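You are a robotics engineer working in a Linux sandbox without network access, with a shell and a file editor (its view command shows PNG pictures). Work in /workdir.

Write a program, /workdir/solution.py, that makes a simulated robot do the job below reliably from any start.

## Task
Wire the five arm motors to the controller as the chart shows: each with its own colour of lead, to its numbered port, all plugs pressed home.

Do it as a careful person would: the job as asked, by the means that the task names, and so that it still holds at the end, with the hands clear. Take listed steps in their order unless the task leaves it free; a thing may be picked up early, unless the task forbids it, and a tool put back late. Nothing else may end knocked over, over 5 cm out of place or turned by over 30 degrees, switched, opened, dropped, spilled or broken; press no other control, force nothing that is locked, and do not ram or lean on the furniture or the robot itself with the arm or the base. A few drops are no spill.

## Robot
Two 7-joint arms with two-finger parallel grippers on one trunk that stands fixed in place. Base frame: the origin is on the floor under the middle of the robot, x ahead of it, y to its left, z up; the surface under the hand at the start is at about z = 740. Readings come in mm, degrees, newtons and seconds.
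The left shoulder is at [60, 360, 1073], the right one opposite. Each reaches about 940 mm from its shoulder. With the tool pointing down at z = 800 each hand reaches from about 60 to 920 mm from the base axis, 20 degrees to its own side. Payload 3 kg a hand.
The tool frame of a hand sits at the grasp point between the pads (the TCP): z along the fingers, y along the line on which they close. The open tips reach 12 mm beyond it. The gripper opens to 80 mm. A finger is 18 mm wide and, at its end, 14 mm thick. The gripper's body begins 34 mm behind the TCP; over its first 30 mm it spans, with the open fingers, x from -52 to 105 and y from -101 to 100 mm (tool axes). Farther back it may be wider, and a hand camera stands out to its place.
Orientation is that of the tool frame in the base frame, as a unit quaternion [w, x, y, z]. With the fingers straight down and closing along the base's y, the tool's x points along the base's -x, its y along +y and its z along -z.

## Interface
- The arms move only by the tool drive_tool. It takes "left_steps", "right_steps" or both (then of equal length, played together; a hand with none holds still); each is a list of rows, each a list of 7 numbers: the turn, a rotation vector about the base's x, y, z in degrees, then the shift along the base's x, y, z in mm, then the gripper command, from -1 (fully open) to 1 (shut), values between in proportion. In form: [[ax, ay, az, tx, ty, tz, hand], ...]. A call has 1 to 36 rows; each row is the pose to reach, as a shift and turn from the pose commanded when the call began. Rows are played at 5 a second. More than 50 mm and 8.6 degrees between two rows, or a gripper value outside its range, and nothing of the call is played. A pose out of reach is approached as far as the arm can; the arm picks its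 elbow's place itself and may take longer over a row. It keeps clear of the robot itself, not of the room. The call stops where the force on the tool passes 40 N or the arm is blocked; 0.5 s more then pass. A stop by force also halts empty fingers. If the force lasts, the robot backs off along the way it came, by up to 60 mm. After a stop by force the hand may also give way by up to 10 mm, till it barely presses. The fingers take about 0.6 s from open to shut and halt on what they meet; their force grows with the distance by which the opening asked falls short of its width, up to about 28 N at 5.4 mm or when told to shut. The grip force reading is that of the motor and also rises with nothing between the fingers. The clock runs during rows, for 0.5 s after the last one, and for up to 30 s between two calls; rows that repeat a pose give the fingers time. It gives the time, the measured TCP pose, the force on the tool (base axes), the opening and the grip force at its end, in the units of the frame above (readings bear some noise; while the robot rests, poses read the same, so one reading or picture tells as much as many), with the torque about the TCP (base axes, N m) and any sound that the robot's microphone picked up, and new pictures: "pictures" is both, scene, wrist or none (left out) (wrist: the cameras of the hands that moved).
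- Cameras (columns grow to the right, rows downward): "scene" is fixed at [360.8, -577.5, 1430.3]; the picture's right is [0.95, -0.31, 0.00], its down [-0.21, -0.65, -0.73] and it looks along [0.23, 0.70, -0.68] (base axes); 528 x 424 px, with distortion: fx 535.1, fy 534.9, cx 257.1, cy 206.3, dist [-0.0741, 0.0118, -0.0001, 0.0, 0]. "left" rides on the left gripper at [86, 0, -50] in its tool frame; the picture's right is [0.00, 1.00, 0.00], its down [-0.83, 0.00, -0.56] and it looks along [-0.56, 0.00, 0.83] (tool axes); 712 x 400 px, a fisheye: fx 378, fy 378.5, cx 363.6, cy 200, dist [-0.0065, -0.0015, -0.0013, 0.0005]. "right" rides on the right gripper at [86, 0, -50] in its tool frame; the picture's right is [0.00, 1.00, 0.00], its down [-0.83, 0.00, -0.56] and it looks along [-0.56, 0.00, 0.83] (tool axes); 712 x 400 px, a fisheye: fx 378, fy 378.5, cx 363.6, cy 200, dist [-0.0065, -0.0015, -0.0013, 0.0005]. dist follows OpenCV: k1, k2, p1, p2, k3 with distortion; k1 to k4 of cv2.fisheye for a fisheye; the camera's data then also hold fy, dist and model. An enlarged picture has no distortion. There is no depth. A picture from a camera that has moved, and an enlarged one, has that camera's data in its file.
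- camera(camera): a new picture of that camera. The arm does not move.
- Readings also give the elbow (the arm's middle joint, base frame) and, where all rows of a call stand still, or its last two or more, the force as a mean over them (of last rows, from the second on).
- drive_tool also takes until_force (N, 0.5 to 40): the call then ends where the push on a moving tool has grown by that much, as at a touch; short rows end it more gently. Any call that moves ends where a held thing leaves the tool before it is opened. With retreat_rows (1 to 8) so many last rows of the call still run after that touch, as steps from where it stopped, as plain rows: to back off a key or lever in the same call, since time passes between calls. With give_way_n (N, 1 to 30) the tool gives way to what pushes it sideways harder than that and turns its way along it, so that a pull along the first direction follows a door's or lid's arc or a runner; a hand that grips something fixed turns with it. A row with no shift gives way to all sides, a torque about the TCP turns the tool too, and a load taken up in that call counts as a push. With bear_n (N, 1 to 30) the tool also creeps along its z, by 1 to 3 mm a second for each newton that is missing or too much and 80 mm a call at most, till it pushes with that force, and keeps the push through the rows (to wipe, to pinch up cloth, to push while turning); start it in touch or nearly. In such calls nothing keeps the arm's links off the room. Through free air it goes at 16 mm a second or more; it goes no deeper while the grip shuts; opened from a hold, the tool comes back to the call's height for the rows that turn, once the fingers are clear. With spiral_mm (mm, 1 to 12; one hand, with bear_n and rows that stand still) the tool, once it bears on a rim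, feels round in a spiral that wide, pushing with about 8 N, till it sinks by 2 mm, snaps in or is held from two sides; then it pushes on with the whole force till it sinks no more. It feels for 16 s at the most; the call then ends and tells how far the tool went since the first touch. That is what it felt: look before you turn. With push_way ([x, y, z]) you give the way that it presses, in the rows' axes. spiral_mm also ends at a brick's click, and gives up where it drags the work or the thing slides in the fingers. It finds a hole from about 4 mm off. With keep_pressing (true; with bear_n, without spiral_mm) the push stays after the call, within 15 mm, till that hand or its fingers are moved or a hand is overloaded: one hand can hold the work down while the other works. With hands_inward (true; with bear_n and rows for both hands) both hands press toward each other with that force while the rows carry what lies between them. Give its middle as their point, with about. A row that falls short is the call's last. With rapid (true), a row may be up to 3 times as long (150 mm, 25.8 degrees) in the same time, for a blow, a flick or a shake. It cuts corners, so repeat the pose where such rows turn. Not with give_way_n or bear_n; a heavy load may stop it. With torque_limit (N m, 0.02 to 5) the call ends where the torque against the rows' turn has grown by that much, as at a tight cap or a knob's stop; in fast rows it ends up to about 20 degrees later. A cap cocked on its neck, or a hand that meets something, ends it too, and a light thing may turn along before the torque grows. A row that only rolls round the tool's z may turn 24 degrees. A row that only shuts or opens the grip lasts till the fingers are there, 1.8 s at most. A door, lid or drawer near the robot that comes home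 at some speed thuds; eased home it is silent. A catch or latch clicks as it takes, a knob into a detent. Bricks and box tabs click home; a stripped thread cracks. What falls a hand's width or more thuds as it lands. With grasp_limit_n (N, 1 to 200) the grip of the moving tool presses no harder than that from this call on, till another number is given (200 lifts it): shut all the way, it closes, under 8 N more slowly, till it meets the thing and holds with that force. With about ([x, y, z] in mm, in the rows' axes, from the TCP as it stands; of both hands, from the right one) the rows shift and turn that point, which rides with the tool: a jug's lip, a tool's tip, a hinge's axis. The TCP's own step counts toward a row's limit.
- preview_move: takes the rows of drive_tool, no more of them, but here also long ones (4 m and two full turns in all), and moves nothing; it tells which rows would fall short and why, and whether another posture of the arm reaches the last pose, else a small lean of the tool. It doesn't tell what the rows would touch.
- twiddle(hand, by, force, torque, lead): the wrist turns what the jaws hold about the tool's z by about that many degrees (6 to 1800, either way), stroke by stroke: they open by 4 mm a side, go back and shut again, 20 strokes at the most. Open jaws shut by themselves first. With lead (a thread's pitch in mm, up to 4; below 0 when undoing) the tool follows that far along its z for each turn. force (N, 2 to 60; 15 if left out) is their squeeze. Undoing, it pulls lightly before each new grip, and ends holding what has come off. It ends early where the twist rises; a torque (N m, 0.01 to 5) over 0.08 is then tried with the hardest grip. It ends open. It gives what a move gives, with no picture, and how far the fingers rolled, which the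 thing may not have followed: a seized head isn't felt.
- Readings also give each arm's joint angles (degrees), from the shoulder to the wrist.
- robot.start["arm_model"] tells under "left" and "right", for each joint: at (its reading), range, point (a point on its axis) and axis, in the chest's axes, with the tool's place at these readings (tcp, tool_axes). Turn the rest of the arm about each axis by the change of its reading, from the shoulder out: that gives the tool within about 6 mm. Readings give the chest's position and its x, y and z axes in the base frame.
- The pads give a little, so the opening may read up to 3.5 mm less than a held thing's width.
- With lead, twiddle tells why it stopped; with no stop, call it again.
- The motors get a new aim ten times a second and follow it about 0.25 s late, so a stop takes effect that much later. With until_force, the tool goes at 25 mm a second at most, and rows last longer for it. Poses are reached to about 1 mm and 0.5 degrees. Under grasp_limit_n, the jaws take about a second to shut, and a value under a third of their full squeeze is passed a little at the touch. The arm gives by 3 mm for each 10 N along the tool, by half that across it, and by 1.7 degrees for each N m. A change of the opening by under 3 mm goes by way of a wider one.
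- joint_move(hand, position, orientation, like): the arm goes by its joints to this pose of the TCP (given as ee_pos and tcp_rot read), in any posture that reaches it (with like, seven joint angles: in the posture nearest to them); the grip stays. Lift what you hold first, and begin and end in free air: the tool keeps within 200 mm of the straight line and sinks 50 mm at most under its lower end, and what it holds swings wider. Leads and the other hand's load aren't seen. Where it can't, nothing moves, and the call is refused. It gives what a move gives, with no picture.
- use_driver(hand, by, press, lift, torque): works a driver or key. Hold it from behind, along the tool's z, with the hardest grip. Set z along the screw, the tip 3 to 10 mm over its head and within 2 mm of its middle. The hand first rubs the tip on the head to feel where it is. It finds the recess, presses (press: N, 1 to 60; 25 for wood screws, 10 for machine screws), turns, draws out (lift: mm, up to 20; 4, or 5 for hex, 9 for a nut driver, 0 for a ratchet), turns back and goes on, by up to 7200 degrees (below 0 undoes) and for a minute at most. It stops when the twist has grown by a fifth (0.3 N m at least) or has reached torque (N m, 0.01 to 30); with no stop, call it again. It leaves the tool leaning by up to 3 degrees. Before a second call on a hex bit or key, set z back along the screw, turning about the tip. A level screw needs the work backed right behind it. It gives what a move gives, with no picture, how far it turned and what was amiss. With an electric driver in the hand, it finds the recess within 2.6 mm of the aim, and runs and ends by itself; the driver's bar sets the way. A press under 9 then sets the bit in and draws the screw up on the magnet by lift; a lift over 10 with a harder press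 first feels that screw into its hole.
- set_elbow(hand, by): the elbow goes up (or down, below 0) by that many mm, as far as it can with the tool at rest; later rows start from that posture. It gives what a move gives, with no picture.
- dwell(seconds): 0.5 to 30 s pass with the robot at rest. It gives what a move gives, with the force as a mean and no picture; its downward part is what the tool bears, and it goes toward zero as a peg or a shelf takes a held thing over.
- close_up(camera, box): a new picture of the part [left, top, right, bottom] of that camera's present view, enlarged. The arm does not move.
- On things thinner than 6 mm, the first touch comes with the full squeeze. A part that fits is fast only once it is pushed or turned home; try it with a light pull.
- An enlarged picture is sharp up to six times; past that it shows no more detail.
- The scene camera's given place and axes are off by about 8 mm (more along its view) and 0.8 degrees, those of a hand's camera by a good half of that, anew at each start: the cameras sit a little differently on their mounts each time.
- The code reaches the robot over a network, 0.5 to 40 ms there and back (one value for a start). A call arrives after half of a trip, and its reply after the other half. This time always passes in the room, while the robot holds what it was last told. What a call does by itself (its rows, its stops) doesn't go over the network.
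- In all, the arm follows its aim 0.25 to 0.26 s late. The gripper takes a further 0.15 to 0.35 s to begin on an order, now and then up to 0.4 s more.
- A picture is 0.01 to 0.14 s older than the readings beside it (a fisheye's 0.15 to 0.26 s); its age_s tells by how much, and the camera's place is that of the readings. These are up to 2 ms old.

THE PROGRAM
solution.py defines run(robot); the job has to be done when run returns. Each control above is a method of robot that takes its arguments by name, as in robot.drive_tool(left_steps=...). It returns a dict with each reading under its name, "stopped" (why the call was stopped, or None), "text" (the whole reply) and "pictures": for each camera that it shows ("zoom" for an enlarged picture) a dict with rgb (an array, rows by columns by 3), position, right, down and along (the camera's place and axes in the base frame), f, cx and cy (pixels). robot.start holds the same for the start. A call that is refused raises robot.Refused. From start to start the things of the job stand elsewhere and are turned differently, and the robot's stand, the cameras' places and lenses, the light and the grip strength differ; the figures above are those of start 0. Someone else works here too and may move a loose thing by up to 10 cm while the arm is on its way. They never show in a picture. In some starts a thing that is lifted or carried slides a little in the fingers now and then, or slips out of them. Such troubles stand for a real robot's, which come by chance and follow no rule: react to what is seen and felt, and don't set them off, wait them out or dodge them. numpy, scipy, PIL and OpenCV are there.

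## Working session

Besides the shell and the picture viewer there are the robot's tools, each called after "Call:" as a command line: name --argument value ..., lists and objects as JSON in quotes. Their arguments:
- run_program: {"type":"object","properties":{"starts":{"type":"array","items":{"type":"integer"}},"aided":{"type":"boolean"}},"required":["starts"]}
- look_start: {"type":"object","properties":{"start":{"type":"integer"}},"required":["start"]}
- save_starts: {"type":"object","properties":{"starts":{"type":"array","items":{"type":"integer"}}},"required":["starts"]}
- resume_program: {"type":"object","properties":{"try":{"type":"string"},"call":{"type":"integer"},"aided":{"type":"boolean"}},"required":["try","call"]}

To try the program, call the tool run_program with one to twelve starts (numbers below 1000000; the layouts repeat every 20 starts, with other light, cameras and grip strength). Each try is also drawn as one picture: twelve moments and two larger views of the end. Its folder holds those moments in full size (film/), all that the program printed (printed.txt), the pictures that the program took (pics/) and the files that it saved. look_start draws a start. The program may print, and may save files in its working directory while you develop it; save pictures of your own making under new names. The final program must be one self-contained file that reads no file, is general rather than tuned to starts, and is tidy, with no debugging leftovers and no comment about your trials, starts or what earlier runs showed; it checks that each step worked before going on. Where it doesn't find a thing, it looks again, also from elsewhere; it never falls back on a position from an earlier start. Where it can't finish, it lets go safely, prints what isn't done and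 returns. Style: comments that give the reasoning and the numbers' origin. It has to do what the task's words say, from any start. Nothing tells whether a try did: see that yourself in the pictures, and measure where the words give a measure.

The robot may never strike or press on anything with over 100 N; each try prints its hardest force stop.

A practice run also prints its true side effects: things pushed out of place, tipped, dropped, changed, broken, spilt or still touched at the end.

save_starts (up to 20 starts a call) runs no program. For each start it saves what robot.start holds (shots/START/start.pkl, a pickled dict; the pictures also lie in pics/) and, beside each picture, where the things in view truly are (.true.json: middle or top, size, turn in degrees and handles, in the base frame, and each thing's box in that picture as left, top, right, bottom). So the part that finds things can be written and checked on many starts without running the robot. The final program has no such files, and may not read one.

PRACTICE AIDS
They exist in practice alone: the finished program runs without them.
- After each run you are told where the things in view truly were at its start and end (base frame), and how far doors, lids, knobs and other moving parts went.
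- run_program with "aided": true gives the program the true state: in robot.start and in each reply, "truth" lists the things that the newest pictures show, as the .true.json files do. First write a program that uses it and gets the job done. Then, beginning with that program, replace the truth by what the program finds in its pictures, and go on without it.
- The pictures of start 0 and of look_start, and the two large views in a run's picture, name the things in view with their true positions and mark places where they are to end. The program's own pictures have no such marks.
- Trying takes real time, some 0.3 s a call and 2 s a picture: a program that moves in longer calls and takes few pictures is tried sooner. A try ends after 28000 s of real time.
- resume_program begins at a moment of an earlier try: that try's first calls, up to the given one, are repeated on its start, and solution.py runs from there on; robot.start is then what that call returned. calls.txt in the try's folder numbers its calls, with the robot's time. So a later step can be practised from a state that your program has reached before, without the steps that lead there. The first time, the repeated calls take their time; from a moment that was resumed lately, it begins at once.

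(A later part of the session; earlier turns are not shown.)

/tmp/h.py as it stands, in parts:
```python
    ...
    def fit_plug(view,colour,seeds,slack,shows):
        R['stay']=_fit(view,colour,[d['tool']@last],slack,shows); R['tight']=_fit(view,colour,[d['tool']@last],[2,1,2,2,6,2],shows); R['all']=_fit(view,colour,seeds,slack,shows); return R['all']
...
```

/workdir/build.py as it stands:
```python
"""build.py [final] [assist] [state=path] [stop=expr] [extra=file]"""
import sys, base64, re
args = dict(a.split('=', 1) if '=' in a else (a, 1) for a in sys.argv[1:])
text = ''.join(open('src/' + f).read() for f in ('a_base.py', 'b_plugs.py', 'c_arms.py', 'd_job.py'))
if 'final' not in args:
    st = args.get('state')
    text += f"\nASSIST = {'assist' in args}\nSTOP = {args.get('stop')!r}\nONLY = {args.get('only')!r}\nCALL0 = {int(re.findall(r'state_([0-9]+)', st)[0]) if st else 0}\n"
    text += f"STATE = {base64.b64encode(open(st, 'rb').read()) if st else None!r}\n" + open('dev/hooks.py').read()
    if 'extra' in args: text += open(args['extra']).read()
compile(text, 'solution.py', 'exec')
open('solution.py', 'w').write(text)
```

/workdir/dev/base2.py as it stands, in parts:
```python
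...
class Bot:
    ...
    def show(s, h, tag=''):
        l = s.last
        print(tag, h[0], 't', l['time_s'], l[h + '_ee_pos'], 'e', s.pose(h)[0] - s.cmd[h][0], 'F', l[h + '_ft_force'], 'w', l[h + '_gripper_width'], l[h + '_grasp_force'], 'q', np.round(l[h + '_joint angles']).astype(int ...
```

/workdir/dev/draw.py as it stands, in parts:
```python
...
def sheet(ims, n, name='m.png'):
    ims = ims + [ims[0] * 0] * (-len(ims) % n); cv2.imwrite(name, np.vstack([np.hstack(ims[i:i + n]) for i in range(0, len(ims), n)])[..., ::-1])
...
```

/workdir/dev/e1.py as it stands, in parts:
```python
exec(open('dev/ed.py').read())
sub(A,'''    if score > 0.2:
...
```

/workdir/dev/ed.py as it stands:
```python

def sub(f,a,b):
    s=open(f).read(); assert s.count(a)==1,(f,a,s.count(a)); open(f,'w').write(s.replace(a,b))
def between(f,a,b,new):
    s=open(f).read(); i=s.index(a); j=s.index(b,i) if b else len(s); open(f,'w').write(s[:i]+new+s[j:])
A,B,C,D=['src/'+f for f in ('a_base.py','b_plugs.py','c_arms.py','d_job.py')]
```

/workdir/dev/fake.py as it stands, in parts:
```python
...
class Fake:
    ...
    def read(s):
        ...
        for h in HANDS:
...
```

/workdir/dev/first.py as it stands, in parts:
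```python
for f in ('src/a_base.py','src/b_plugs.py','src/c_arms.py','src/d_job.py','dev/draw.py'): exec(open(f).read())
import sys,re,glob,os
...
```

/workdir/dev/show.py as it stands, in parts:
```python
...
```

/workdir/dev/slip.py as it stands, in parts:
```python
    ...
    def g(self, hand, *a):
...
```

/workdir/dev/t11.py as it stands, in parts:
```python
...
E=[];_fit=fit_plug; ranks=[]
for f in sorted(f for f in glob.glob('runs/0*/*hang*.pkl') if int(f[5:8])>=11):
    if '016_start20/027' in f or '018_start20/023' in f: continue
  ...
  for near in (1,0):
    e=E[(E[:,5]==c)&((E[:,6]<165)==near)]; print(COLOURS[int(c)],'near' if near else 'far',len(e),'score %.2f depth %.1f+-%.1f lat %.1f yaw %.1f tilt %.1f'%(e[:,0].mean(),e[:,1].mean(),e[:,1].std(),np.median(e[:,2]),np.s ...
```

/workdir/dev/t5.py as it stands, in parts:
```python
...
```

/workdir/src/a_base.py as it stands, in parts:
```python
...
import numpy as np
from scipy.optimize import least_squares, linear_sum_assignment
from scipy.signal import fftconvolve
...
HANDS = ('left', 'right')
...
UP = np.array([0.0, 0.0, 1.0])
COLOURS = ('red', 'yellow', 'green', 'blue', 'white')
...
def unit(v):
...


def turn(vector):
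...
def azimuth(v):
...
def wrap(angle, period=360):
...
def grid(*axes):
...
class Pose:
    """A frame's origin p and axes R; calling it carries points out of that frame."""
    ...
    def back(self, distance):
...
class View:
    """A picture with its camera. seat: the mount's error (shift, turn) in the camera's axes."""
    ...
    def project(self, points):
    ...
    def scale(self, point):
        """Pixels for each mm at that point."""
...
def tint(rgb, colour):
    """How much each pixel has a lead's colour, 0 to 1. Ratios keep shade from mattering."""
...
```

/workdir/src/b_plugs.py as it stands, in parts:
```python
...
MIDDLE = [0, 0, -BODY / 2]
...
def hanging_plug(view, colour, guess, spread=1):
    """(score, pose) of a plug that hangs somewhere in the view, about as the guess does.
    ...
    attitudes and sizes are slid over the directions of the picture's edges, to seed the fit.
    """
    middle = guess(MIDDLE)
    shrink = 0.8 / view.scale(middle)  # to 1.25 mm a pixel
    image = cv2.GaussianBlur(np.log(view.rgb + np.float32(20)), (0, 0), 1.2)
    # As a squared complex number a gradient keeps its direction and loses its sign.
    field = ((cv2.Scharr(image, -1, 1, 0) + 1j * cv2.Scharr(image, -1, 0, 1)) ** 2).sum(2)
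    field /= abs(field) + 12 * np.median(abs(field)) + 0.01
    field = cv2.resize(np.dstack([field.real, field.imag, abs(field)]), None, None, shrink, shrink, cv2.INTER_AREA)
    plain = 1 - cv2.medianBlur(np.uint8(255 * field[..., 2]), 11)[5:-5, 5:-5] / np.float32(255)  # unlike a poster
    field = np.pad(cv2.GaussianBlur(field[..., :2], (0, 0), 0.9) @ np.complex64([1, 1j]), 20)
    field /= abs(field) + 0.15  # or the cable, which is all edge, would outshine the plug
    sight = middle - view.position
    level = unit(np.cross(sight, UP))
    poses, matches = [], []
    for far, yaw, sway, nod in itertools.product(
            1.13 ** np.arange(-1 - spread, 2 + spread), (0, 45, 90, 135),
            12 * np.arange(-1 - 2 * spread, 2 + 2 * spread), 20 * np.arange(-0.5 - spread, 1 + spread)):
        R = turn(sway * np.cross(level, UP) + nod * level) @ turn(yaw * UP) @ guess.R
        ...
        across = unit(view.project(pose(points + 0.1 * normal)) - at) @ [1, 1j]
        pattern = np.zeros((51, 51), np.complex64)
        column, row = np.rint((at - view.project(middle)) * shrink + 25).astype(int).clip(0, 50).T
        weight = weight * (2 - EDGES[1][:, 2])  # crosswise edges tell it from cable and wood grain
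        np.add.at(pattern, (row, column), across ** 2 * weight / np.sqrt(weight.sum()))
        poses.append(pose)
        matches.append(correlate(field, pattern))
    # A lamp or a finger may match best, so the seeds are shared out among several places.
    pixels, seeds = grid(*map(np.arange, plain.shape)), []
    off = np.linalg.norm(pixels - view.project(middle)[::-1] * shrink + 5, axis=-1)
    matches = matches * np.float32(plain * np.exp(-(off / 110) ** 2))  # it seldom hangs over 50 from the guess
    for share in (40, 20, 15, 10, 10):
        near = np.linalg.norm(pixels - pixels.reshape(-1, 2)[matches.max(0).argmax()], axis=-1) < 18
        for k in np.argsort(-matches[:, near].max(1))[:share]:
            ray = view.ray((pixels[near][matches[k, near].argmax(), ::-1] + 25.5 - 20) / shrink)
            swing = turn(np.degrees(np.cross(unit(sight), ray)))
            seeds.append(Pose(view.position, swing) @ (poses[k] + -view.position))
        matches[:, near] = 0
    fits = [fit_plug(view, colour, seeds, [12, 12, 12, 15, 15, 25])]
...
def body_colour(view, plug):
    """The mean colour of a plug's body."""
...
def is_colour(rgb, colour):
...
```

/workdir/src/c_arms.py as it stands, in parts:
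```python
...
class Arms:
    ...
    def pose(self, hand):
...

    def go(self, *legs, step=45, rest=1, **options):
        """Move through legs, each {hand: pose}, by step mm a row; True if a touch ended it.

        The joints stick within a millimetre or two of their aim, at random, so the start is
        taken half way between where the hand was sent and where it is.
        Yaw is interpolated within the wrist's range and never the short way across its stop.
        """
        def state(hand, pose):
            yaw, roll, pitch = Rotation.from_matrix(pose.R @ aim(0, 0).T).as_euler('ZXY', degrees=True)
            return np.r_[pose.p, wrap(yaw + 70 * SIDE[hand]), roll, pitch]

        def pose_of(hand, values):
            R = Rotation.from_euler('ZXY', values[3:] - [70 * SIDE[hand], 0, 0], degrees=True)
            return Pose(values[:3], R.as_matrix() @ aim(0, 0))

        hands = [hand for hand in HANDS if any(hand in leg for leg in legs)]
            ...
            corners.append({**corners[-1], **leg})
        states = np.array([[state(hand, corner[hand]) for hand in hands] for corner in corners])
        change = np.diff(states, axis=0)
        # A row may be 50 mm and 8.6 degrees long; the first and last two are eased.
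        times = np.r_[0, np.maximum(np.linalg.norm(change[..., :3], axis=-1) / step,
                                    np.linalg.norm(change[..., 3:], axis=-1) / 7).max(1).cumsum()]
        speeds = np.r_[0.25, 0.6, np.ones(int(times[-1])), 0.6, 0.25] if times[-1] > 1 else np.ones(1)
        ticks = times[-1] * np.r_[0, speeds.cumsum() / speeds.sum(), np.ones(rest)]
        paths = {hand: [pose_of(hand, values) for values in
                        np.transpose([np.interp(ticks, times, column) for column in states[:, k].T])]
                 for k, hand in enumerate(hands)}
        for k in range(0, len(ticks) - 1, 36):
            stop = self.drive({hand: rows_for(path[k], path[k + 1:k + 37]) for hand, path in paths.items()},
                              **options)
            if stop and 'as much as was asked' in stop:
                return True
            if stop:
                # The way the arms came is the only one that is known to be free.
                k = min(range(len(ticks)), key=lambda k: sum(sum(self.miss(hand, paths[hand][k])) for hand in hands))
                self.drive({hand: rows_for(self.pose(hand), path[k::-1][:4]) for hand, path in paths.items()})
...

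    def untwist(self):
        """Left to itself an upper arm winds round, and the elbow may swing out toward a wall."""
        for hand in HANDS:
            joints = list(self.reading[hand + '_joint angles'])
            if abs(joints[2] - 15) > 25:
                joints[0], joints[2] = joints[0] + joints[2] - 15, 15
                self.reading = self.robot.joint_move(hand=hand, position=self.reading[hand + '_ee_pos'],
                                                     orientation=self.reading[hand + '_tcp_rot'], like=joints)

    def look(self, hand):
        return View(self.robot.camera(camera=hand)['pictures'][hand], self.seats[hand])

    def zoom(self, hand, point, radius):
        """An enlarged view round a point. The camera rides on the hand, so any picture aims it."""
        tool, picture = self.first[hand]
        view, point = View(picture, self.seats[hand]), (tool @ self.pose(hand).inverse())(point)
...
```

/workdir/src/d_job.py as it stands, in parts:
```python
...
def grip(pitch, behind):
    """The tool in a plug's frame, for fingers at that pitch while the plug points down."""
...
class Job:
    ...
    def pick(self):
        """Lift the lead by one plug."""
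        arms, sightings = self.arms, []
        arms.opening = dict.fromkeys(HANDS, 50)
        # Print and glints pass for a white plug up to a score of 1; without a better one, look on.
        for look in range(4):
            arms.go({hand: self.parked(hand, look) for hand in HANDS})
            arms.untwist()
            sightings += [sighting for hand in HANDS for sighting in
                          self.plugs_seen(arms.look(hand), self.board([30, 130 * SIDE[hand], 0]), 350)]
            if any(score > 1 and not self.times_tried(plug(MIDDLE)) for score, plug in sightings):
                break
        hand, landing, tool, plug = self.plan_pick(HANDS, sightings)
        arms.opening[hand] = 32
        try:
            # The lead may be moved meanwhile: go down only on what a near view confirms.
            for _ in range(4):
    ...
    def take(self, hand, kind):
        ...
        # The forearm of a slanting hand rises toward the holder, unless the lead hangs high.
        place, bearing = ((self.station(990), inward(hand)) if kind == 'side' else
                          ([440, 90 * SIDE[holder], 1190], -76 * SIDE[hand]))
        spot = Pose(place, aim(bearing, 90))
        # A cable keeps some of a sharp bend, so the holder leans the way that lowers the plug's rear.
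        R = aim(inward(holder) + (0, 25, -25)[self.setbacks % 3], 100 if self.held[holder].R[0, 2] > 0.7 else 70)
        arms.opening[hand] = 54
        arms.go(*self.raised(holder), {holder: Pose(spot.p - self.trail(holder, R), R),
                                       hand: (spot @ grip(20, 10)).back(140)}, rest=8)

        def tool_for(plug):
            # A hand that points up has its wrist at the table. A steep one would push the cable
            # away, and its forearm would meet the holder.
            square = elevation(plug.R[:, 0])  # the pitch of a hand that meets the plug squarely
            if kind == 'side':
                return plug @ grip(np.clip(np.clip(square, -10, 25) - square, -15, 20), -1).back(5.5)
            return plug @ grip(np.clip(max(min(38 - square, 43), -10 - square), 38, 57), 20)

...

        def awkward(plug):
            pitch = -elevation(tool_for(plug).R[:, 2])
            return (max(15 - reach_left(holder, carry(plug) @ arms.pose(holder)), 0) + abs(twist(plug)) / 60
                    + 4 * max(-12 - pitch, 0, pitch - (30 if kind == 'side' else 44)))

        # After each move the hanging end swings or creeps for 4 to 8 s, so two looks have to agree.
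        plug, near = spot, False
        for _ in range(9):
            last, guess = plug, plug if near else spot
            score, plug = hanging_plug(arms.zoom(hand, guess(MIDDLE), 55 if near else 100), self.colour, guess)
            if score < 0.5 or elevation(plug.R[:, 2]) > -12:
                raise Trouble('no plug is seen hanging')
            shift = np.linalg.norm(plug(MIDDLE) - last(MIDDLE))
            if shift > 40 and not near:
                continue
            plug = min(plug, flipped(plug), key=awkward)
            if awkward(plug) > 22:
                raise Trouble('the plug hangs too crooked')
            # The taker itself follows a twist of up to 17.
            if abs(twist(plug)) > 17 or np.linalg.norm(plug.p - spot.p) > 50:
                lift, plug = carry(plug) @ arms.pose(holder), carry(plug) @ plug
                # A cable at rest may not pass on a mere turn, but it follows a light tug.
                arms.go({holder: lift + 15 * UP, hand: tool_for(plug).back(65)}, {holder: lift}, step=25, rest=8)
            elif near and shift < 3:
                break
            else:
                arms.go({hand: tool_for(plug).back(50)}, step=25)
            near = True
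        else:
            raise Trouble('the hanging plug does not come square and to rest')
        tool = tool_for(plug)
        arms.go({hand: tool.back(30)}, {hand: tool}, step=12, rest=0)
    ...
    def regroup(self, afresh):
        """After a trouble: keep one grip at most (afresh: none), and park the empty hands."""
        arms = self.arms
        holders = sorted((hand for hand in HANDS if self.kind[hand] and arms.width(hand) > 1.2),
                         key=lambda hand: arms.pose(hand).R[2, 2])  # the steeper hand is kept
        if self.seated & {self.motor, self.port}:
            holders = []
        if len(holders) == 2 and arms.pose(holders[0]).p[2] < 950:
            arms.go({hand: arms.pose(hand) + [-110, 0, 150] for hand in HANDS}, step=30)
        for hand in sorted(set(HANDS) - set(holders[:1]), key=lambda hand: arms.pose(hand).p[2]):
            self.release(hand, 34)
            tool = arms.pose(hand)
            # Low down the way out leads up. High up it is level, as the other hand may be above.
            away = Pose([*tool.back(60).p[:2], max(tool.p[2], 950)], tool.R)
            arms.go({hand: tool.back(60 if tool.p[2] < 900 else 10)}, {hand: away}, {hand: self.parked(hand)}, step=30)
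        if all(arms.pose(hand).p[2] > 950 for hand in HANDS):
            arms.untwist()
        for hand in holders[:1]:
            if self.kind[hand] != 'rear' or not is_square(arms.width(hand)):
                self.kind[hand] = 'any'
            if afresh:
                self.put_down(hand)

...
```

View /workdir/m2.png

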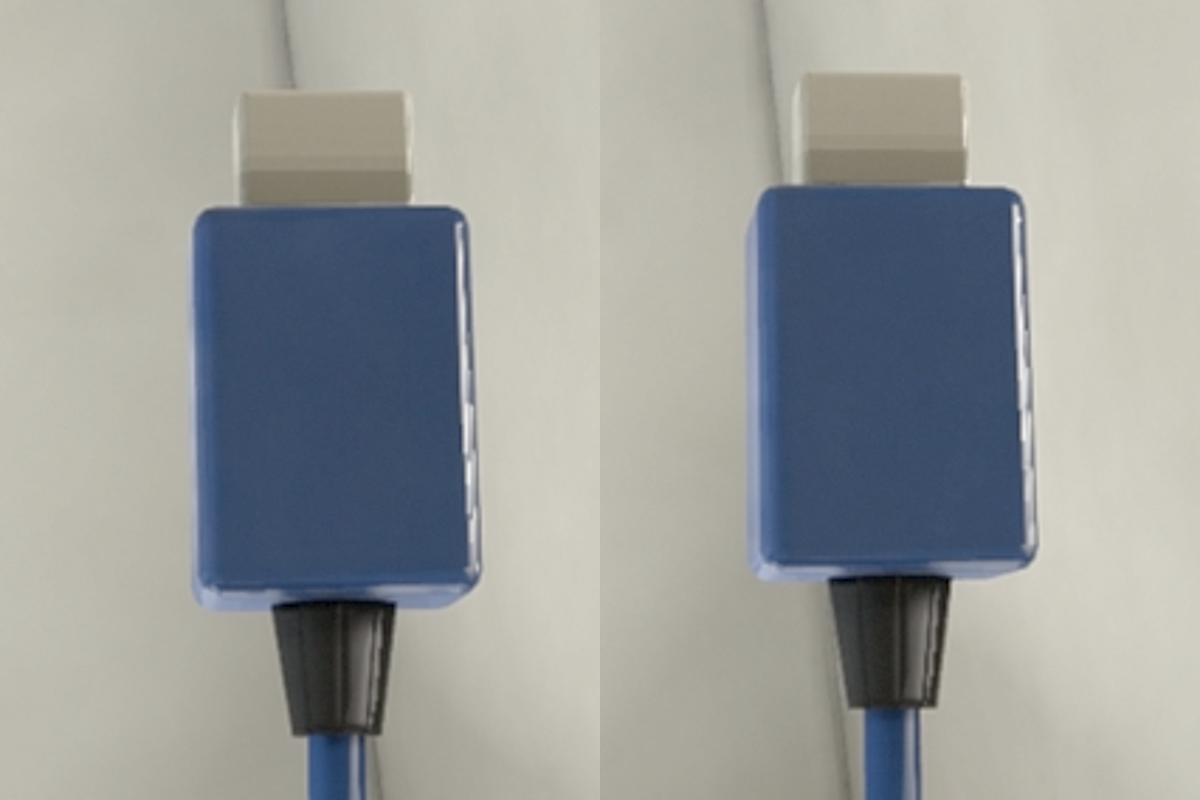

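```bash
cd /workdir && ls runs | tail -4 && grep -n "slide\|light tug\|spiral in" src/d_job.py | head; cat > dev/t14.py <<'E'
import sys
src=open('src/a_base.py').read()+open('src/b_plugs.py').read()
for a,b in zip(sys.argv[1::2],sys.argv[2::2]):
    assert a in src,a; src=src.replace(a,b.replace('\\n','\n'))
exec(src); exec(open('dev/draw.py').read())
import os
def load(f):
    d=pickle.load(open(f,'rb')); d['view']=View(d['picture'],d['seats'][d['hand']]); return d
E=[]
for f in sorted(f for f in glob.glob('runs/0*/*hang*.pkl') if int(f[5:8])>=int(os.environ.get('FROM',24))):
    d=load(f); v=d['view']; g=Pose(*d['guess'])
    T=[t for t in d['truth'] if t['name']==d['colour']+' plug']
    if not T: continue
    t=min(T,key=lambda t:np.linalg.norm(g.p-t['centre'])); sight=unit(t['centre']-v.position); dist=np.linalg.norm(t['centre']-v.position)
    if os.environ.get('NEAR') and dist>165: continue
    s,q=hanging_plug(v,d['colour'],g); e=q([0,0,-8])-t['centre']
    E.append((s,e@sight,np.linalg.norm(np.cross(e,sight)),wrap(azimuth(q.R[:,1])-t['yaw'],180),np.degrees(np.arccos(-q.R[2,2]))-t.get('tilt',0),COLOURS.index(d['colour']),dist))
    if s<.55 or np.linalg.norm(e)>(8 if dist<165 else 20) or abs(E[-1][3])>15: print('BAD',f[5:-4],np.array(E[-1]),t.get('tilt'))
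E=np.array(E)
for c in set(E[:,5]):
  for near in (1,0):
    e=E[(E[:,5]==c)&((E[:,6]<165)==near)&(E[:,2]<8)]
    if len(e): print(COLOURS[int(c)],'near' if near else 'far',len(e),'score %.2f depth %.1f+-%.1f lat %.1f yaw %.1f tilt %.1f'%(e[:,0].mean(),e[:,1].mean(),e[:,1].std(),np.median(e[:,2]),np.sqrt((e[:,3]**2).mean()),np.sqrt((e[:,4]**2).mean())))
E
export OMP_NUM_THREADS=1 OPENBLAS_NUM_THREADS=1
(time NEAR=1 python3 dev/t14.py > /tmp/a.txt) 2>&1 | grep real &
NEAR=1 python3 dev/t14.py "    image = np.dstack([1.8 * np.log(view.rgb + np.float32(100)), 0.7 * tint(view.rgb, colour)])" "    rgb = cv2.morphologyEx(view.rgb, cv2.MORPH_OPEN, np.ones((int(1.3 * view.scale(p[0])) | 1,) * 2))\n    image = np.dstack([1.8 * np.log(rgb + np.float32(100)), 0.7 * tint(rgb, colour)])" > /tmp/b.txt; wait; cat /tmp/a.txt; echo; cat /tmp/b.txt
```

```text
027_start31
027_start40
028_start41
028_start42
164:        slide back along the plug, which pushes the neighbour off.
173:        for hand, (score, plug), flip, (skew, slide), pitch in itertools.product(
178:            landing = tool + slide * heading(azimuth(plug.R[:, 2]))
185:                    + max(15 - room, 0) / 2 + max(25 - reach, 0) / 4 + 2 * (2 - beside) + slide / 12
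310:                # A cable at rest may not pass on a mere turn, but it follows a light tug.
353:        for spiral in (5, 9):
real	9m24.297s
BAD 024_start21/039_hang_white [  0.4   2.6  40.4 -34.7  24.1   4.  122.4] 17
BAD 024_start23/035_hang_white [  0.8  47.8  17.8  -3.8 -18.2   4.  148. ] 37
BAD 024_start23/037_hang_white [  0.5 -53.9  94.4 -89.2 -15.2   4.  140.4] 32
BAD 024_start26/036_hang_white [  0.4 -55.2  81.6  -9.6  23.3   4.  118.8] 20
BAD 024_start28/039_hang_white [  0.4   3.   50.3 -24.4  15.8   4.  115.4] 21
BAD 026_start46/035_hang_white [  0.7  61.5  19.8 -57.2 -28.6   4.  157.6] 31
BAD 026_start46/037_hang_white [  0.5  67.9  10.5  -6.1  20.2   4.  129.8] 19
BAD 026_start46/039_hang_white [  0.5  23.5  11.7  -9.   83.9   4.  114.2] 20
BAD 028_start41/256_hang_white [  0.8   6.1  29.1   0.5  -6.5   4.  151.7] 30
BAD 028_start42/026_hang_yellow [  0.6  59.2  13.2 -11.5  32.4   1.  116.1] 8
BAD 028_start42/028_hang_yellow [  0.5  -6.8   6.8 -16.2 104.1   1.  145.9] 8
BAD 028_start42/045_hang_yellow [  0.8  24.5  43.3   7.3 -14.1   1.  163.2] 34
BAD 028_start42/406_hang_blue [  0.7   8.4   1.    4.1  -7.9   3.  147.5] 18
BAD 028_start42/410_hang_blue [  0.6  11.5   0.6   4.3   3.9   3.  132.9] 18
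BAD 028_start42/412_hang_blue [  0.6   3.5   0.7  70.9   1.6   3.  121.1] 18
red near 19 score 0.78 depth 1.6+-1.4 lat 0.7 yaw 2.1 tilt 2.9
yellow near 23 score 0.73 depth 2.5+-2.8 lat 1.0 yaw 4.0 tilt 21.9
green near 26 score 0.77 depth 2.4+-1.3 lat 0.8 yaw 1.0 tilt 2.3
blue near 24 score 0.73 depth 4.1+-2.6 lat 0.6 yaw 14.6 tilt 2.4
white near 69 score 0.75 depth 0.9+-1.1 lat 0.7 yaw 1.7 tilt 1.8

BAD 024_start21/039_hang_white [  0.4 -42.1  59.1  -5.7  48.7   4.  122.4] 17
BAD 024_start21/069_hang_white [  0.8  10.    1.4  -6.2  -8.3   4.  126.2] 14
BAD 024_start23/035_hang_white [  0.7  49.1  18.3  -4.8 -15.6   4.  148. ] 37
BAD 024_start23/037_hang_white [  0.5 -30.3  17.8  23.   28.7   4.  140.4] 32
BAD 024_start23/060_hang_white [  0.7  12.1   1.9   0.5  -7.1   4.  136.4] 15
BAD 024_start26/036_hang_white [  0.5 -41.4  75.2  75.3  46.4   4.  118.8] 20
BAD 024_start26/064_hang_white [  0.7   8.3   0.9   1.5  -5.3   4.  147.3] 14
BAD 024_start26/066_hang_white [  0.8  10.    1.6  -1.2  -7.2   4.  134.6] 14
BAD 024_start28/039_hang_white [  0.4   3.4  50.4 -23.7  16.2   4.  115.4] 21
BAD 024_start28/063_hang_white [  0.7  12.4   1.3   1.   -7.8   4.  136.2] 15
BAD 025_start40/194_hang_white [  0.6   9.1   1.7  -4.7  -8.    4.  141.6] 31
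BAD 025_start40/196_hang_white [  0.5  -0.7   0.9  -0.2  -2.5   4.  135.6] 32
BAD 025_start46/211_hang_white [  0.7  11.5   1.4   2.4  -6.1   4.  148.9] 15
BAD 025_start46/213_hang_white [  0.7  13.1   2.1  -1.9  -8.8   4.  138.4] 15
BAD 026_start40/030_hang_white [  0.7  12.9   0.9  -0.1   0.8   4.  161.2] 8
BAD 026_start46/035_hang_white [  0.7  76.8  21.   -4.9 -24.6   4.  157.6] 31
BAD 026_start46/037_hang_white [  0.5  67.5   9.4  -2.7  17.9   4.  129.8] 19
BAD 026_start46/039_hang_white [  0.4  -3.9  60.    7.7  31.6   4.  114.2] 20
BAD 027_start31/133_hang_blue [  0.6   8.4   0.5  -1.3   0.3   3.  144.6] 7
BAD 028_start41/256_hang_white [  0.7   6.3  29.1   0.2  -7.3   4.  151.7] 30
BAD 028_start41/277_hang_white [  0.7  11.7   1.9   1.8  -6.1   4.  145.6] 14
BAD 028_start42/028_hang_yellow [  0.5   9.7   8.8 -16.9 103.7   1.  145.9] 8
BAD 028_start42/034_hang_yellow [  0.6   8.2   0.7   6.4   3.1   1.  152.8] 6
BAD 028_start42/045_hang_yellow [  0.8  25.3  43.6   7.8 -15.6   1.  163.2] 34
BAD 028_start42/248_hang_white [  0.7  12.9   2.2   1.3   0.7   4.  161.8] 8
BAD 028_start42/412_hang_blue [  0.7   3.4   0.4 -56.2  -2.6   3.  121.1] 18
red near 19 score 0.75 depth 2.0+-1.2 lat 0.7 yaw 1.9 tilt 2.4
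yellow near 23 score 0.72 depth 3.5+-2.4 lat 1.0 yaw 2.4 tilt 6.1
green near 26 score 0.75 depth 2.6+-1.4 lat 0.9 yaw 1.1 tilt 2.8
blue near 24 score 0.69 depth 4.4+-1.9 lat 0.5 yaw 11.7 tilt 3.0
white near 69 score 0.69 depth 2.2+-4.2 lat 0.9 yaw 2.1 tilt 3.6
```

```bash
cd /workdir && cat > /tmp/e.py <<'E'
exec(open('dev/ed.py').read())
between(B,'''    field = cv2.resize(np.dstack([field.real''','''    field = np.pad(''','''    field = cv2.resize(np.dstack([field.real, field.imag, abs(field), tint(view.rgb, colour)]),
                       None, None, shrink, shrink, cv2.INTER_AREA)
    # A body is plain, unlike a poster, and has more of its colour than the thin cable.
    likely = ((1 - cv2.medianBlur(np.uint8(255 * field[..., 2]), 11) / 255)
              * (0.5 + cv2.blur(field[..., 3], (9, 9))))[5:-5, 5:-5]
''')
sub(B,"grid(*map(np.arange, plain.shape)), []","grid(*map(np.arange, likely.shape)), []")
sub(B,"np.float32(plain * np.exp(","np.float32(likely * np.exp(")

# smoothing
sub(C,"def go(self, *legs, step=45, rest=1, **options):","def go(self, *legs, step=45, rest=1, gentle=False, **options):")
sub(C,'''        Yaw is interpolated within the wrist's range and never the short way across its stop.
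''','''        Yaw is interpolated within the wrist's range and never the short way across its stop.
        A gentle path is averaged over five rows, one swing of a hanging lead, which calms it.
''')
between(C,'''        paths = {hand: [pose_of(hand, values) for values in''','''        for k in range(0, len(ticks) - 1, 36):''','''        states = np.apply_along_axis(lambda column: np.interp(ticks, times, column), 0, states)
        if gentle:
            states = uniform_filter1d(states, 5, axis=0, mode='nearest', origin=2)
        paths = {hand: [pose_of(hand, values) for values in states[:, k]] for k, hand in enumerate(hands)}
''')
sub(A,"from scipy.optimize import","from scipy.ndimage import uniform_filter1d\nfrom scipy.optimize import")
between(C,'''    def untwist(self):''','''    def look(self, hand):''','''    def untwist(self):
        """Left to itself an arm winds round: its elbow toward a wall, its wrist over to a stop.

        Meanwhile the hand strays by up to 110, so it has to be that high over the board.
        """
        for hand in HANDS:
            joints = self.reading[hand + '_joint angles']
            like = [joints[0] + joints[2] - 15, joints[1], 15, *joints[3:]]
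            if abs(joints[4]) > 120 and joints[5] < 0:
                like[4:] = wrap(joints[4] + 180), -joints[5], wrap(joints[6] + 225) - 45
            if np.abs(np.subtract(like, joints)).max() > 25 and self.pose(hand).p[2] > 900:
                self.reading = self.robot.joint_move(hand=hand, position=self.reading[hand + '_ee_pos'],
                                                     orientation=self.reading[hand + '_tcp_rot'], like=like)

''')
sub(D,'''hand: (spot @ grip(20, 10)).back(140)}, rest=8)
''','''hand: (spot @ grip(20, 10)).back(140)}, rest=8, gentle=True)
        arms.untwist()
''')
sub(D,'''{holder: lift}, step=25, rest=8)''','''{holder: lift},
                        step=25, rest=8, gentle=True)''')
sub(D,'''        for _ in range(9):
            last, guess''','''        for _ in range(12):
            last, guess''')
sub(D,'''            if shift > 40 and not near:''','''            if shift > 12 and not near:''')
sub(D,'''        for hand in sorted(set(HANDS) - set(holders[:1]), key=lambda hand: arms.pose(hand).p[2]):''','''        arms.untwist()
        for hand in sorted(set(HANDS) - set(holders[:1]), key=lambda hand: arms.pose(hand).p[2]):''')
sub(D,'''        if all(arms.pose(hand).p[2] > 950 for hand in HANDS):
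            arms.untwist()
''','')
E
python3 /tmp/e.py; python3 - <<'E'
from scipy.ndimage import uniform_filter1d
import numpy as np
print(uniform_filter1d(np.r_[0,1,2,3,4,5,5,5,5,5,5.],5,mode='nearest',origin=2))
E
export OMP_NUM_THREADS=1 OPENBLAS_NUM_THREADS=1
python3 dev/t5.py 0 runs/028_start42/{150,154,458,462,466,503}_hang_yellow.pkl & python3 dev/t5.py 0 runs/028_start42/{024,026,077,113}_hang_yellow.pkl runs/028_start42/404_hang_blue.pkl runs/025_start46/182_hang_white.pkl; wait
```

```text
[0.  0.2 0.6 1.2 2.  3.  3.8 4.4 4.8 5.  5. ]
028 024_hang_yellow 0.78 6.0s [31.   2.8 -3.1] dyaw -1 tilt 2/8
028 026_hang_yellow 0.74 2.5s [-0.7  1.3  1.4] dyaw -0 tilt 9/8
028 077_hang_yellow 0.75 5.4s [-0.  -3.6  0.7] dyaw -7 tilt 60/60
028 113_hang_yellow 0.78 4.2s [0.2 1.1 0. ] dyaw 0 tilt 48/49
028 404_hang_blue 0.80 3.3s [ 0.7 -1.8 -0.2] dyaw 3 tilt 17/17
025 182_hang_white 0.78 3.5s [-0.7  2.6 -0.3] dyaw 4 tilt 14/15
028 150_hang_yellow 0.41 21.1s [-14.  -33.1  26.3] dyaw 90 tilt 33/81
028 154_hang_yellow 0.58 17.2s [ 1.6 34.3  6.4] dyaw -41 tilt 63/81
028 458_hang_yellow 0.46 17.2s [-2.6 27.  16.4] dyaw -70 tilt 63/46
028 462_hang_yellow 0.50 15.7s [-5.2 19.5 12.6] dyaw -81 tilt 67/48
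028 466_hang_yellow 0.49 15.8s [-7.6 28.5 10.7] dyaw -45 tilt 72/48
028 503_hang_yellow 0.41 16.3s [-3.6 -6.1  6. ] dyaw 13 tilt 20/69
```

```bash
cd /workdir && export OMP_NUM_THREADS=1 OPENBLAS_NUM_THREADS=1; python3 - <<'E'
exec(open('dev/show.py').read().split("if __name__")[0])
ims=[];ims2=[]
for n in (150,154,458,462,503):
    d=load(f'runs/028_start42/{n}_hang_yellow.pkl'); v=d['view']; g=Pose(*d['guess'])
    t=min([t for t in d['truth'] if t['name']=='yellow plug'],key=lambda t:np.linalg.norm(g.p-t['centre']))
    c=v.project(np.array(t['centre'])).astype(int); print(n,v.scale(g.p),v.scale(np.array(t['centre'])),c,v.project(g(MIDDLE)))
    cr=v.rgb[c[1]-75:c[1]+75,c[0]-75:c[0]+75]
    ims.append(cv2.resize(cr,(300,300))); ims2.append(cv2.resize(np.uint8(255*np.dstack([tint(cr,'yellow')]*3)),(300,300)))
sheet(ims+ims2,5)
E
```

```text
150 2.9482076591984527 2.4512202179595906 [472 473] [360.7 324.6]
154 2.942521032269378 2.2769635801159587 [374 457] [356.  326.7]
458 2.9489868184558032 2.2257509003540896 [400 380] [357.2 323.6]
462 2.9438818586111837 2.3241726321150735 [442 388] [358.8 328.8]
503 2.946936517132986 3.2482773869182795 [311 400] [359.1 327.3]
```

View /workdir/m.png

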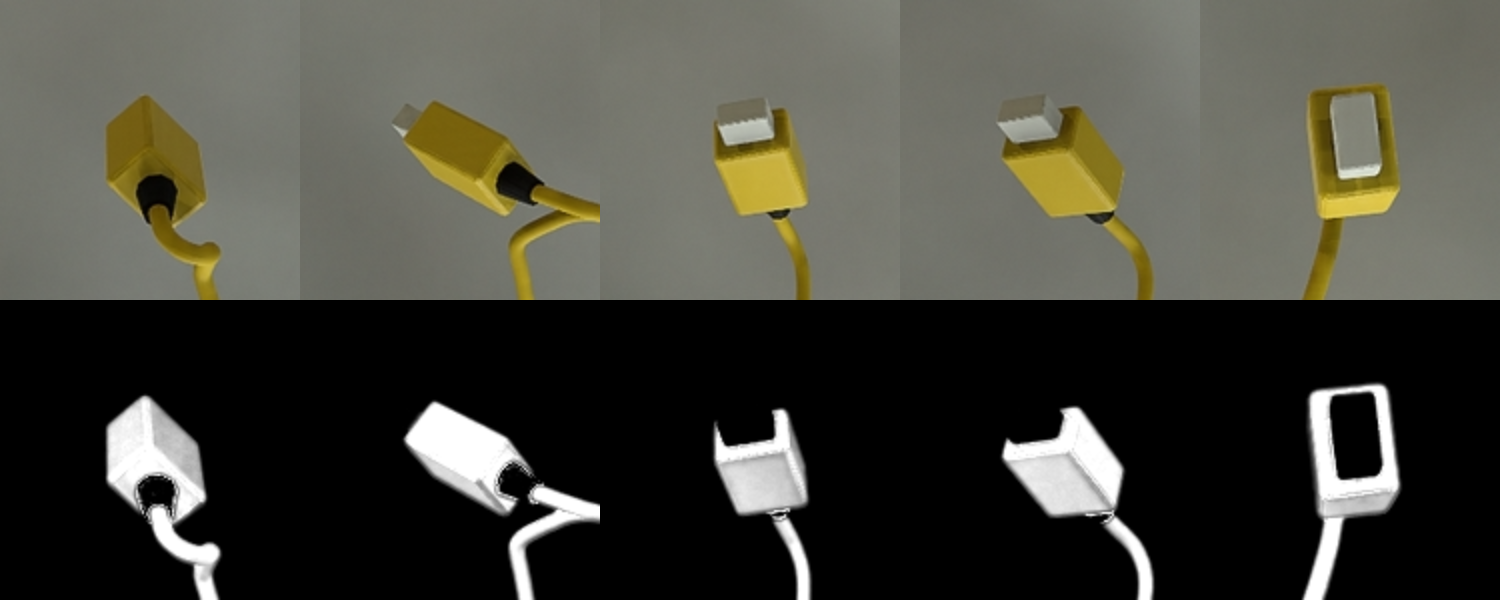

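```bash
cd /workdir && cat > /tmp/e.py <<'E'
exec(open('dev/ed.py').read())
between(B,'''    # A body is plain, unlike''','''    field = np.pad(''','''    # A body is plain, unlike a poster, or has more of its colour than the thin cable can show.
    likely = np.maximum(1 - cv2.medianBlur(np.uint8(255 * field[..., 2]), 11) / 255,
                        2 * cv2.blur(field[..., 3], (11, 11)) - 0.5)[5:-5, 5:-5]
''')
E
python3 /tmp/e.py; export OMP_NUM_THREADS=1 OPENBLAS_NUM_THREADS=1
python3 dev/t5.py 0 runs/028_start42/{150,154,458}_hang_yellow.pkl runs/028_start42/{024,026,077,113}_hang_yellow.pkl & python3 dev/t5.py 0 runs/028_start42/{462,466,503}_hang_yellow.pkl  runs/028_start42/404_hang_blue.pkl runs/025_start46/182_hang_white.pkl; wait
```

```text
028 462_hang_yellow 0.86 5.1s [-1.2  3.4  0.6] dyaw 1 tilt 46/48
028 466_hang_yellow 0.78 16.5s [-0.4  9.3  1.5] dyaw -1 tilt 46/48
028 503_hang_yellow 0.65 3.4s [27.1 81.8 17.4] dyaw -76 tilt 33/69
028 404_hang_blue 0.80 3.8s [ 0.5 -1.2 -0.3] dyaw 4 tilt 17/17
025 182_hang_white 0.78 3.2s [-0.7  2.6 -0.3] dyaw 4 tilt 14/15
028 150_hang_yellow 0.79 19.9s [-1.2  5.5  1.8] dyaw 0 tilt 82/81
028 154_hang_yellow 0.80 14.1s [-1.   4.2  1. ] dyaw -0 tilt 80/81
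028 458_hang_yellow 0.73 3.2s [-1.4  7.3  1.7] dyaw -0 tilt 44/46
028 024_hang_yellow 0.80 3.6s [31.   1.2 -3. ] dyaw -1 tilt 3/8
028 026_hang_yellow 0.75 2.3s [-0.7  1.3  1.4] dyaw -0 tilt 9/8
028 077_hang_yellow 0.75 3.4s [-0.  -4.   0.7] dyaw -7 tilt 60/60
028 113_hang_yellow 0.77 3.8s [ 0.1  0.7 -0. ] dyaw 0 tilt 48/49
```

```bash
cd /workdir && python3 - <<'E'
exec(open('dev/show.py').read().split("if __name__")[0])
R={}
for f in sorted(glob.glob('runs/02*/*hang*.pkl')):
    d=load(f); v=d['view']; q=Pose(*d['fit'])
    T=[t for t in d['truth'] if t['name']==d['colour']+' plug']
    if not T: continue
    e=min(np.linalg.norm(q([0,0,-8])-t['centre']) for t in T)
    c=body_colour(v,q)
    if e<10:
        R.setdefault(d['colour'],[]).append(float(max(tint(c,o) for o in COLOURS[:4]) if d['colour']=='white' else tint(c,d['colour'])))
        if not is_colour(c,d['colour']): print(f,c)
for k in R: print(k,len(R[k]),np.sort(R[k])[[0,1,2,-2,-1]].round(2).tolist())
E
```

```text
yellow 70 [0.33, 0.55, 0.56, 1.0, 1.0]
green 67 [0.73, 0.76, 0.86, 1.0, 1.0]
white 152 [0.0, 0.0, 0.0, 0.07, 0.07]
blue 33 [0.75, 0.78, 0.79, 1.0, 1.0]
red 30 [0.7, 1.0, 1.0, 1.0, 1.0]
```

```bash
cd /workdir && cat > /tmp/e.py <<'E'
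exec(open('dev/ed.py').read())
between(B,'''    fits = [fit_plug(view, colour, seeds, [12, 12, 12, 15, 15, 25])]''','''    # Few true fits''','''
    def fit(seeds, turn_slack):
        score, plug = fit_plug(view, colour, seeds, [12, 12, 12, 15, 15, turn_slack])
        return score * (1 if is_colour(body_colour(view, plug), colour) else 0.7), plug

    fits = [fit(seeds, 25)]
    # A plug turned the other way has much the same outline, so all turns get a second chance.
    first = fits[0][1]
    fits.append(fit([first @ Pose([0, 0, 0], turn(yaw * UP)) + far * (first.p - view.position)
                     for yaw in range(0, 180, 15) for far in (-0.05, 0, 0.05)], 15))
''')
E
python3 /tmp/e.py; export OMP_NUM_THREADS=1 OPENBLAS_NUM_THREADS=1
python3 dev/t5.py 0 runs/028_start42/{503,458}_hang_yellow.pkl; cat dev/fake.py | head -40; python3 build.py
```

```text
028 503_hang_yellow 0.46 14.8s [27.1 81.8 17.4] dyaw -76 tilt 33/69
028 458_hang_yellow 0.73 2.8s [-1.4  7.3  1.7] dyaw -0 tilt 44/46
exec(open('dev/body.py').read().split("if __name__")[0])
class Fake:
    class Refused(Exception): pass
    def __init__(s):
        s.q={'left':np.array([26,-2,-24,119,-1,62,-87.]),'right':np.array([21,0,-10,117,0,63,-80.])}; s.w={h:80 for h in HANDS}; s.log=[]; s.n=0
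        s.start=dict(s.read(),pictures=start['pictures'])
    def read(s):
        d=dict(text='',stopped=None)
        for h in HANDS:
            p,R,_,_=CH[h].fk(s.q[h]); x,y,z,w=Rotation.from_matrix(R).as_quat()
            d.update({h+'_ee_pos':p,h+'_tcp_rot':[w,x,y,z],h+'_gripper_width':16.2,h+'_joint angles':s.q[h],h+'_ft_force':[0,0,0]})
        return d
    def drive_tool(s,**kw):
        hs=[h for h in HANDS if h+'_steps' in kw]; P0={h:CH[h].fk(s.q[h])[:2] for h in hs}
        for k in range(len(kw[hs[0]+'_steps'])):
            s.n+=1
            for h in hs:
                r=np.array(kw[h+'_steps'][k]); q=CH[h].ik(P0[h][0]+r[3:6],turn(r[:3])@P0[h][1],s.q[h])
                if q is None: raise RuntimeError(f'IK {h} row {k} {P0[h][0]+r[3:6]} {s.q[h].round()}')
                s.q[h]=q
            s.log.append((*clear(s.q['left'],s.q['right']),k,round(np.linalg.norm(CH['left'].fk(s.q['left'])[0]-CH['right'].fk(s.q['right'])[0]))))
        return s.read()
    def worst(s):
        w=min(s.log); d=max(l[-1] for l in s.log); s.log=[]; return f'{w[0]}{w[1][0]}{w[2][0]}@{w[3]}/{d}'
def make(board,row):
    r=Fake(); j=Job(r); j.board=Pose([*board,790]); j.chart=Pose([board[0]+190,board[1]-60,740]); j.motor,j.colour,j.port=row
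    j.check_hold=lambda h:None; j.insert=lambda h,n: j.arms.go({h:j.socket(n)@j.held[h].inverse()})
    return r,j
ROWS5=[('WAIST','red','2'),('SHOULDER','yellow','4'),('ELBOW','green','1'),('WRIST','blue','5'),('GRIPPER','white','3')]
```

Call:
run_program --starts '[53,59]' --aided true

```text
start 53: the program ran to its end; ended at 790 s after 355 calls; force stops 0; side effects: none; picture: runs/029_start53/film.png
truly, at the start (base frame, mm): red motor lead middle [671.0, 378.0, 743.0]; red plug middle [650.0, 296.0, 746.0], turned 1.0 degrees; red plug middle [694.0, 297.0, 746.0], turned 1.0 degrees; yellow motor lead middle [684.0, -240.0, 743.0]; yellow plug middle [641.0, -166.0, 746.0], turned 15.0 degrees; yellow plug middle [684.0, -155.0, 746.0], turned 15.0 degrees; green motor lead middle [506.0, 328.0, 743.0]; green plug middle [525.0, 245.0, 746.0], turned 28.0 degrees; green plug middle [564.0, 266.0, 746.0], turned 28.0 degrees; blue motor lead middle [550.0, -250.0, 743.0]; blue plug middle [500.0, -182.0, 746.0], turned 21.0 degrees; blue plug middle [542.0, -166.0, 746.0], turned 21.0 degrees; white motor lead middle [736.0, 305.0, 743.0]; white plug middle [675.0, 243.0, 746.0], turned -18.0 degrees; white plug middle [717.0, 230.0, 746.0], turned -18.0 degrees; wiring chart middle [866.0, -66.0, 873.0], turned -81.0 degrees
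truly, at the end (base frame, mm): red motor lead middle [630.0, 124.0, 869.0]; red plug middle [582.0, 165.0, 798.0], turned -89.0 degrees; red plug middle [690.0, 102.0, 798.0], turned -90.0 degrees; yellow motor lead middle [646.0, 49.0, 821.0]; yellow plug middle [690.0, -22.0, 798.0], turned 90.0 degrees; yellow plug middle [582.0, 102.0, 798.0], turned -90.0 degrees; green motor lead middle [632.0, 101.0, 822.0]; green plug middle [690.0, 164.0, 798.0], turned -90.0 degrees; green plug middle [581.0, 40.0, 798.0], turned -90.0 degrees; blue motor lead middle [623.0, -60.0, 831.0]; blue plug middle [690.0, -84.0, 798.0], turned 91.0 degrees; blue plug middle [583.0, -22.0, 799.0], turned 90.0 degrees; white motor lead middle [649.0, -38.0, 849.0]; white plug middle [582.0, -84.0, 798.0], turned -90.0 degrees; white plug middle [690.0, 40.0, 798.0], turned -90.0 degrees; rumpled club t-shirt middle [610.0, -471.0, 777.0]
  calibrated (array([581.5,  40.1, 790. ]), np.float64(-0.07), {'left': array([ 0. , -4.8,  3.8,  0.1, -0.1,  0.5]), 'right': array([ 2.9,  1.1, -9. ,  0.3, -0.4,  0.4])}) from [585.3  34.7 790. ] in 3.7s
  chart [777.  -81.6 740. ] WAr2 SHy4 ELg1 WRb5 GRw3
   NOTE #73 ['the left tool went since the first touch: [-3.7, 0.1, -7.7]', 'heard: snap', 'stopped in row 2 (left hand): it sank and bears again, or is held from two sides; the commanded pose is now the measured one']
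   NOTE #248 ['the left tool went since the first touch: [-2.6, 0.3, -7.8]', 'heard: snap', 'stopped in row 2 (left hand): it sank and bears again, or is held from two sides; the commanded pose is now the measured one']
blue lead: the slant grip is not true
REGROUP #295 t654.2 blue setbacks 1 afresh False {'left': 'any', 'right': 'rear'} ['SHOULDER', 'GRIPPER', '4', '2', 'WAIST', '1', '3', 'ELBOW']
blue lead: the slant grip is not true
REGROUP #311 t689.5 blue setbacks 2 afresh False {'left': 'any', 'right': 'rear'} ['SHOULDER', 'GRIPPER', '4', '2', 'WAIST', '1', '3', 'ELBOW']
   NOTE #340 ['the left tool went since the first touch: [1.8, 0.5, -6.3]', 'heard: snap', 'stopped in row 2 (left hand): it sank and bears again, or is held from two sides; the commanded pose is now the measured one']
  home #350 white [690.5  40.  790. ] False
Done: SHOULDER by the yellow lead to port 4
Done: ELBOW by the green lead to port 1
Done: GRIPPER by the white lead to port 3
Done: WAIST by the red lead to port 2
Done: WRIST by the blue lead to port 5
END #355 t788.3 real 1976s cpu 254s ['1', '2', '3', '4', '5', 'ELBOW', 'GRIPPER', 'SHOULDER', 'WAIST', 'WRIST']

start 59: the program ran to its end; ended at 784 s after 357 calls; force stops 1, the hardest at 40 N; side effects: none; picture: runs/029_start59/film.png
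truly, at the start (base frame, mm): red motor lead middle [647.0, 338.0, 743.0]; red plug middle [634.0, 254.0, 746.0], turned 7.0 degrees; red plug middle [678.0, 259.0, 746.0], turned 6.0 degrees; yellow motor lead middle [666.0, -234.0, 744.0]; yellow plug middle [692.0, -152.0, 746.0], turned -31.0 degrees; yellow plug middle [728.0, -176.0, 746.0], turned -33.0 degrees; green motor lead middle [470.0, 211.0, 743.0]; green plug middle [476.0, 127.0, 746.0], turned 19.0 degrees; green plug middle [517.0, 141.0, 746.0], turned 19.0 degrees; blue motor lead middle [600.0, -236.0, 745.0]; blue plug middle [538.0, -177.0, 746.0], turned 32.0 degrees; blue plug middle [576.0, -155.0, 746.0], turned 31.0 degrees; white motor lead middle [749.0, 346.0, 743.0]; white plug middle [715.0, 268.0, 746.0], turned -8.0 degrees; white plug middle [758.0, 262.0, 746.0], turned -8.0 degrees; rumpled club t-shirt middle [610.0, -471.0, 777.0]
truly, at the end (base frame, mm): red motor lead middle [615.0, 118.0, 850.0]; red plug middle [690.0, 102.0, 798.0], turned -90.0 degrees; red plug middle [580.0, 164.0, 798.0], turned -90.0 degrees; yellow motor lead middle [647.0, 44.0, 855.0]; yellow plug middle [581.0, 102.0, 798.0], turned -90.0 degrees; yellow plug middle [690.0, -22.0, 798.0], turned 90.0 degrees; green motor lead middle [622.0, 107.0, 843.0]; green plug middle [690.0, 164.0, 798.0], turned -91.0 degrees; green plug middle [582.0, 40.0, 798.0], turned -90.0 degrees; blue motor lead middle [620.0, -81.0, 847.0]; blue plug middle [690.0, -84.0, 798.0], turned 91.0 degrees; blue plug middle [582.0, -22.0, 799.0], turned -90.0 degrees; white motor lead middle [645.0, -31.0, 859.0]; white plug middle [582.0, -84.0, 798.0], turned -90.0 degrees; white plug middle [690.0, 40.0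, 798.0], turned -90.0 degrees; wiring chart middle [911.0, 117.0, 873.0], turned -87.0 degrees
  calibrated (array([581.2,  39.6, 789.9]), np.float64(-0.12), {'left': array([ 2.9, -1.3,  8.1,  0.3, -0.5, -0.2]), 'right': array([-1.7,  2.9,  0.7, -0.2, -0.3, -0.2])}) from [580.  44. 790.] in 3.8s
  chart [819.  109.8 739.9] WAr2 SHy4 ELg1 WRb5 GRw3
   NOTE #72 ['the left tool went since the first touch: [-0.2, 0.4, -5.9]', 'heard: snap', 'stopped in row 2 (left hand): it sank and bears again, or is held from two sides; the commanded pose is now the measured one']
   NOTE #90 ['stopped in row 9 (left hand): the force on the tool passed its limit at 40 N (the readings are from after the stop); the commanded pose is now the measured one']
green lead: stopped in row 9 (left hand): the force on the tool passed its limit at 40 N (the readings are from after the stop); the commanded pose is now the measured one
REGROUP #91 t196.2 green setbacks 1 afresh False {'left': None, 'right': None} ['SHOULDER', '4']
white lead: the hand touched something
REGROUP #154 t342.4 white setbacks 1 afresh False {'left': None, 'right': None} ['SHOULDER', '1', 'ELBOW', '4']
white lead: the hand touched something
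REGROUP #168 t387.7 white setbacks 2 afresh False {'left': None, 'right': None} ['SHOULDER', '1', 'ELBOW', '4']
red lead: the hand touched something
REGROUP #229 t535.0 red setbacks 1 afresh False {'left': None, 'right': None} ['SHOULDER', '3', 'GRIPPER', 'ELBOW', '1', '4']
   NOTE #339 ['the left tool went since the first touch: [1.2, 0.3, -6.7]', 'heard: snap', 'stopped in row 2 (left hand): it sank and bears again, or is held from two sides; the commanded pose is now the measured one']
  home #346 green [581.2  39.6 789.9] False
  home #353 blue [581.1 -22.4 789.9] False
  home #354 blue [581.1 -22.4 789.9] False
Done: SHOULDER by the yellow lead to port 4
Done: ELBOW by the green lead to port 1
Done: GRIPPER by the white lead to port 3
Done: WAIST by the red lead to port 2
Done: WRIST by the blue lead to port 5
END #357 t783.5 real 1900s cpu 242s ['1', '2', '3', '4', '5', 'ELBOW', 'GRIPPER', 'SHOULDER', 'WAIST', 'WRIST']
```

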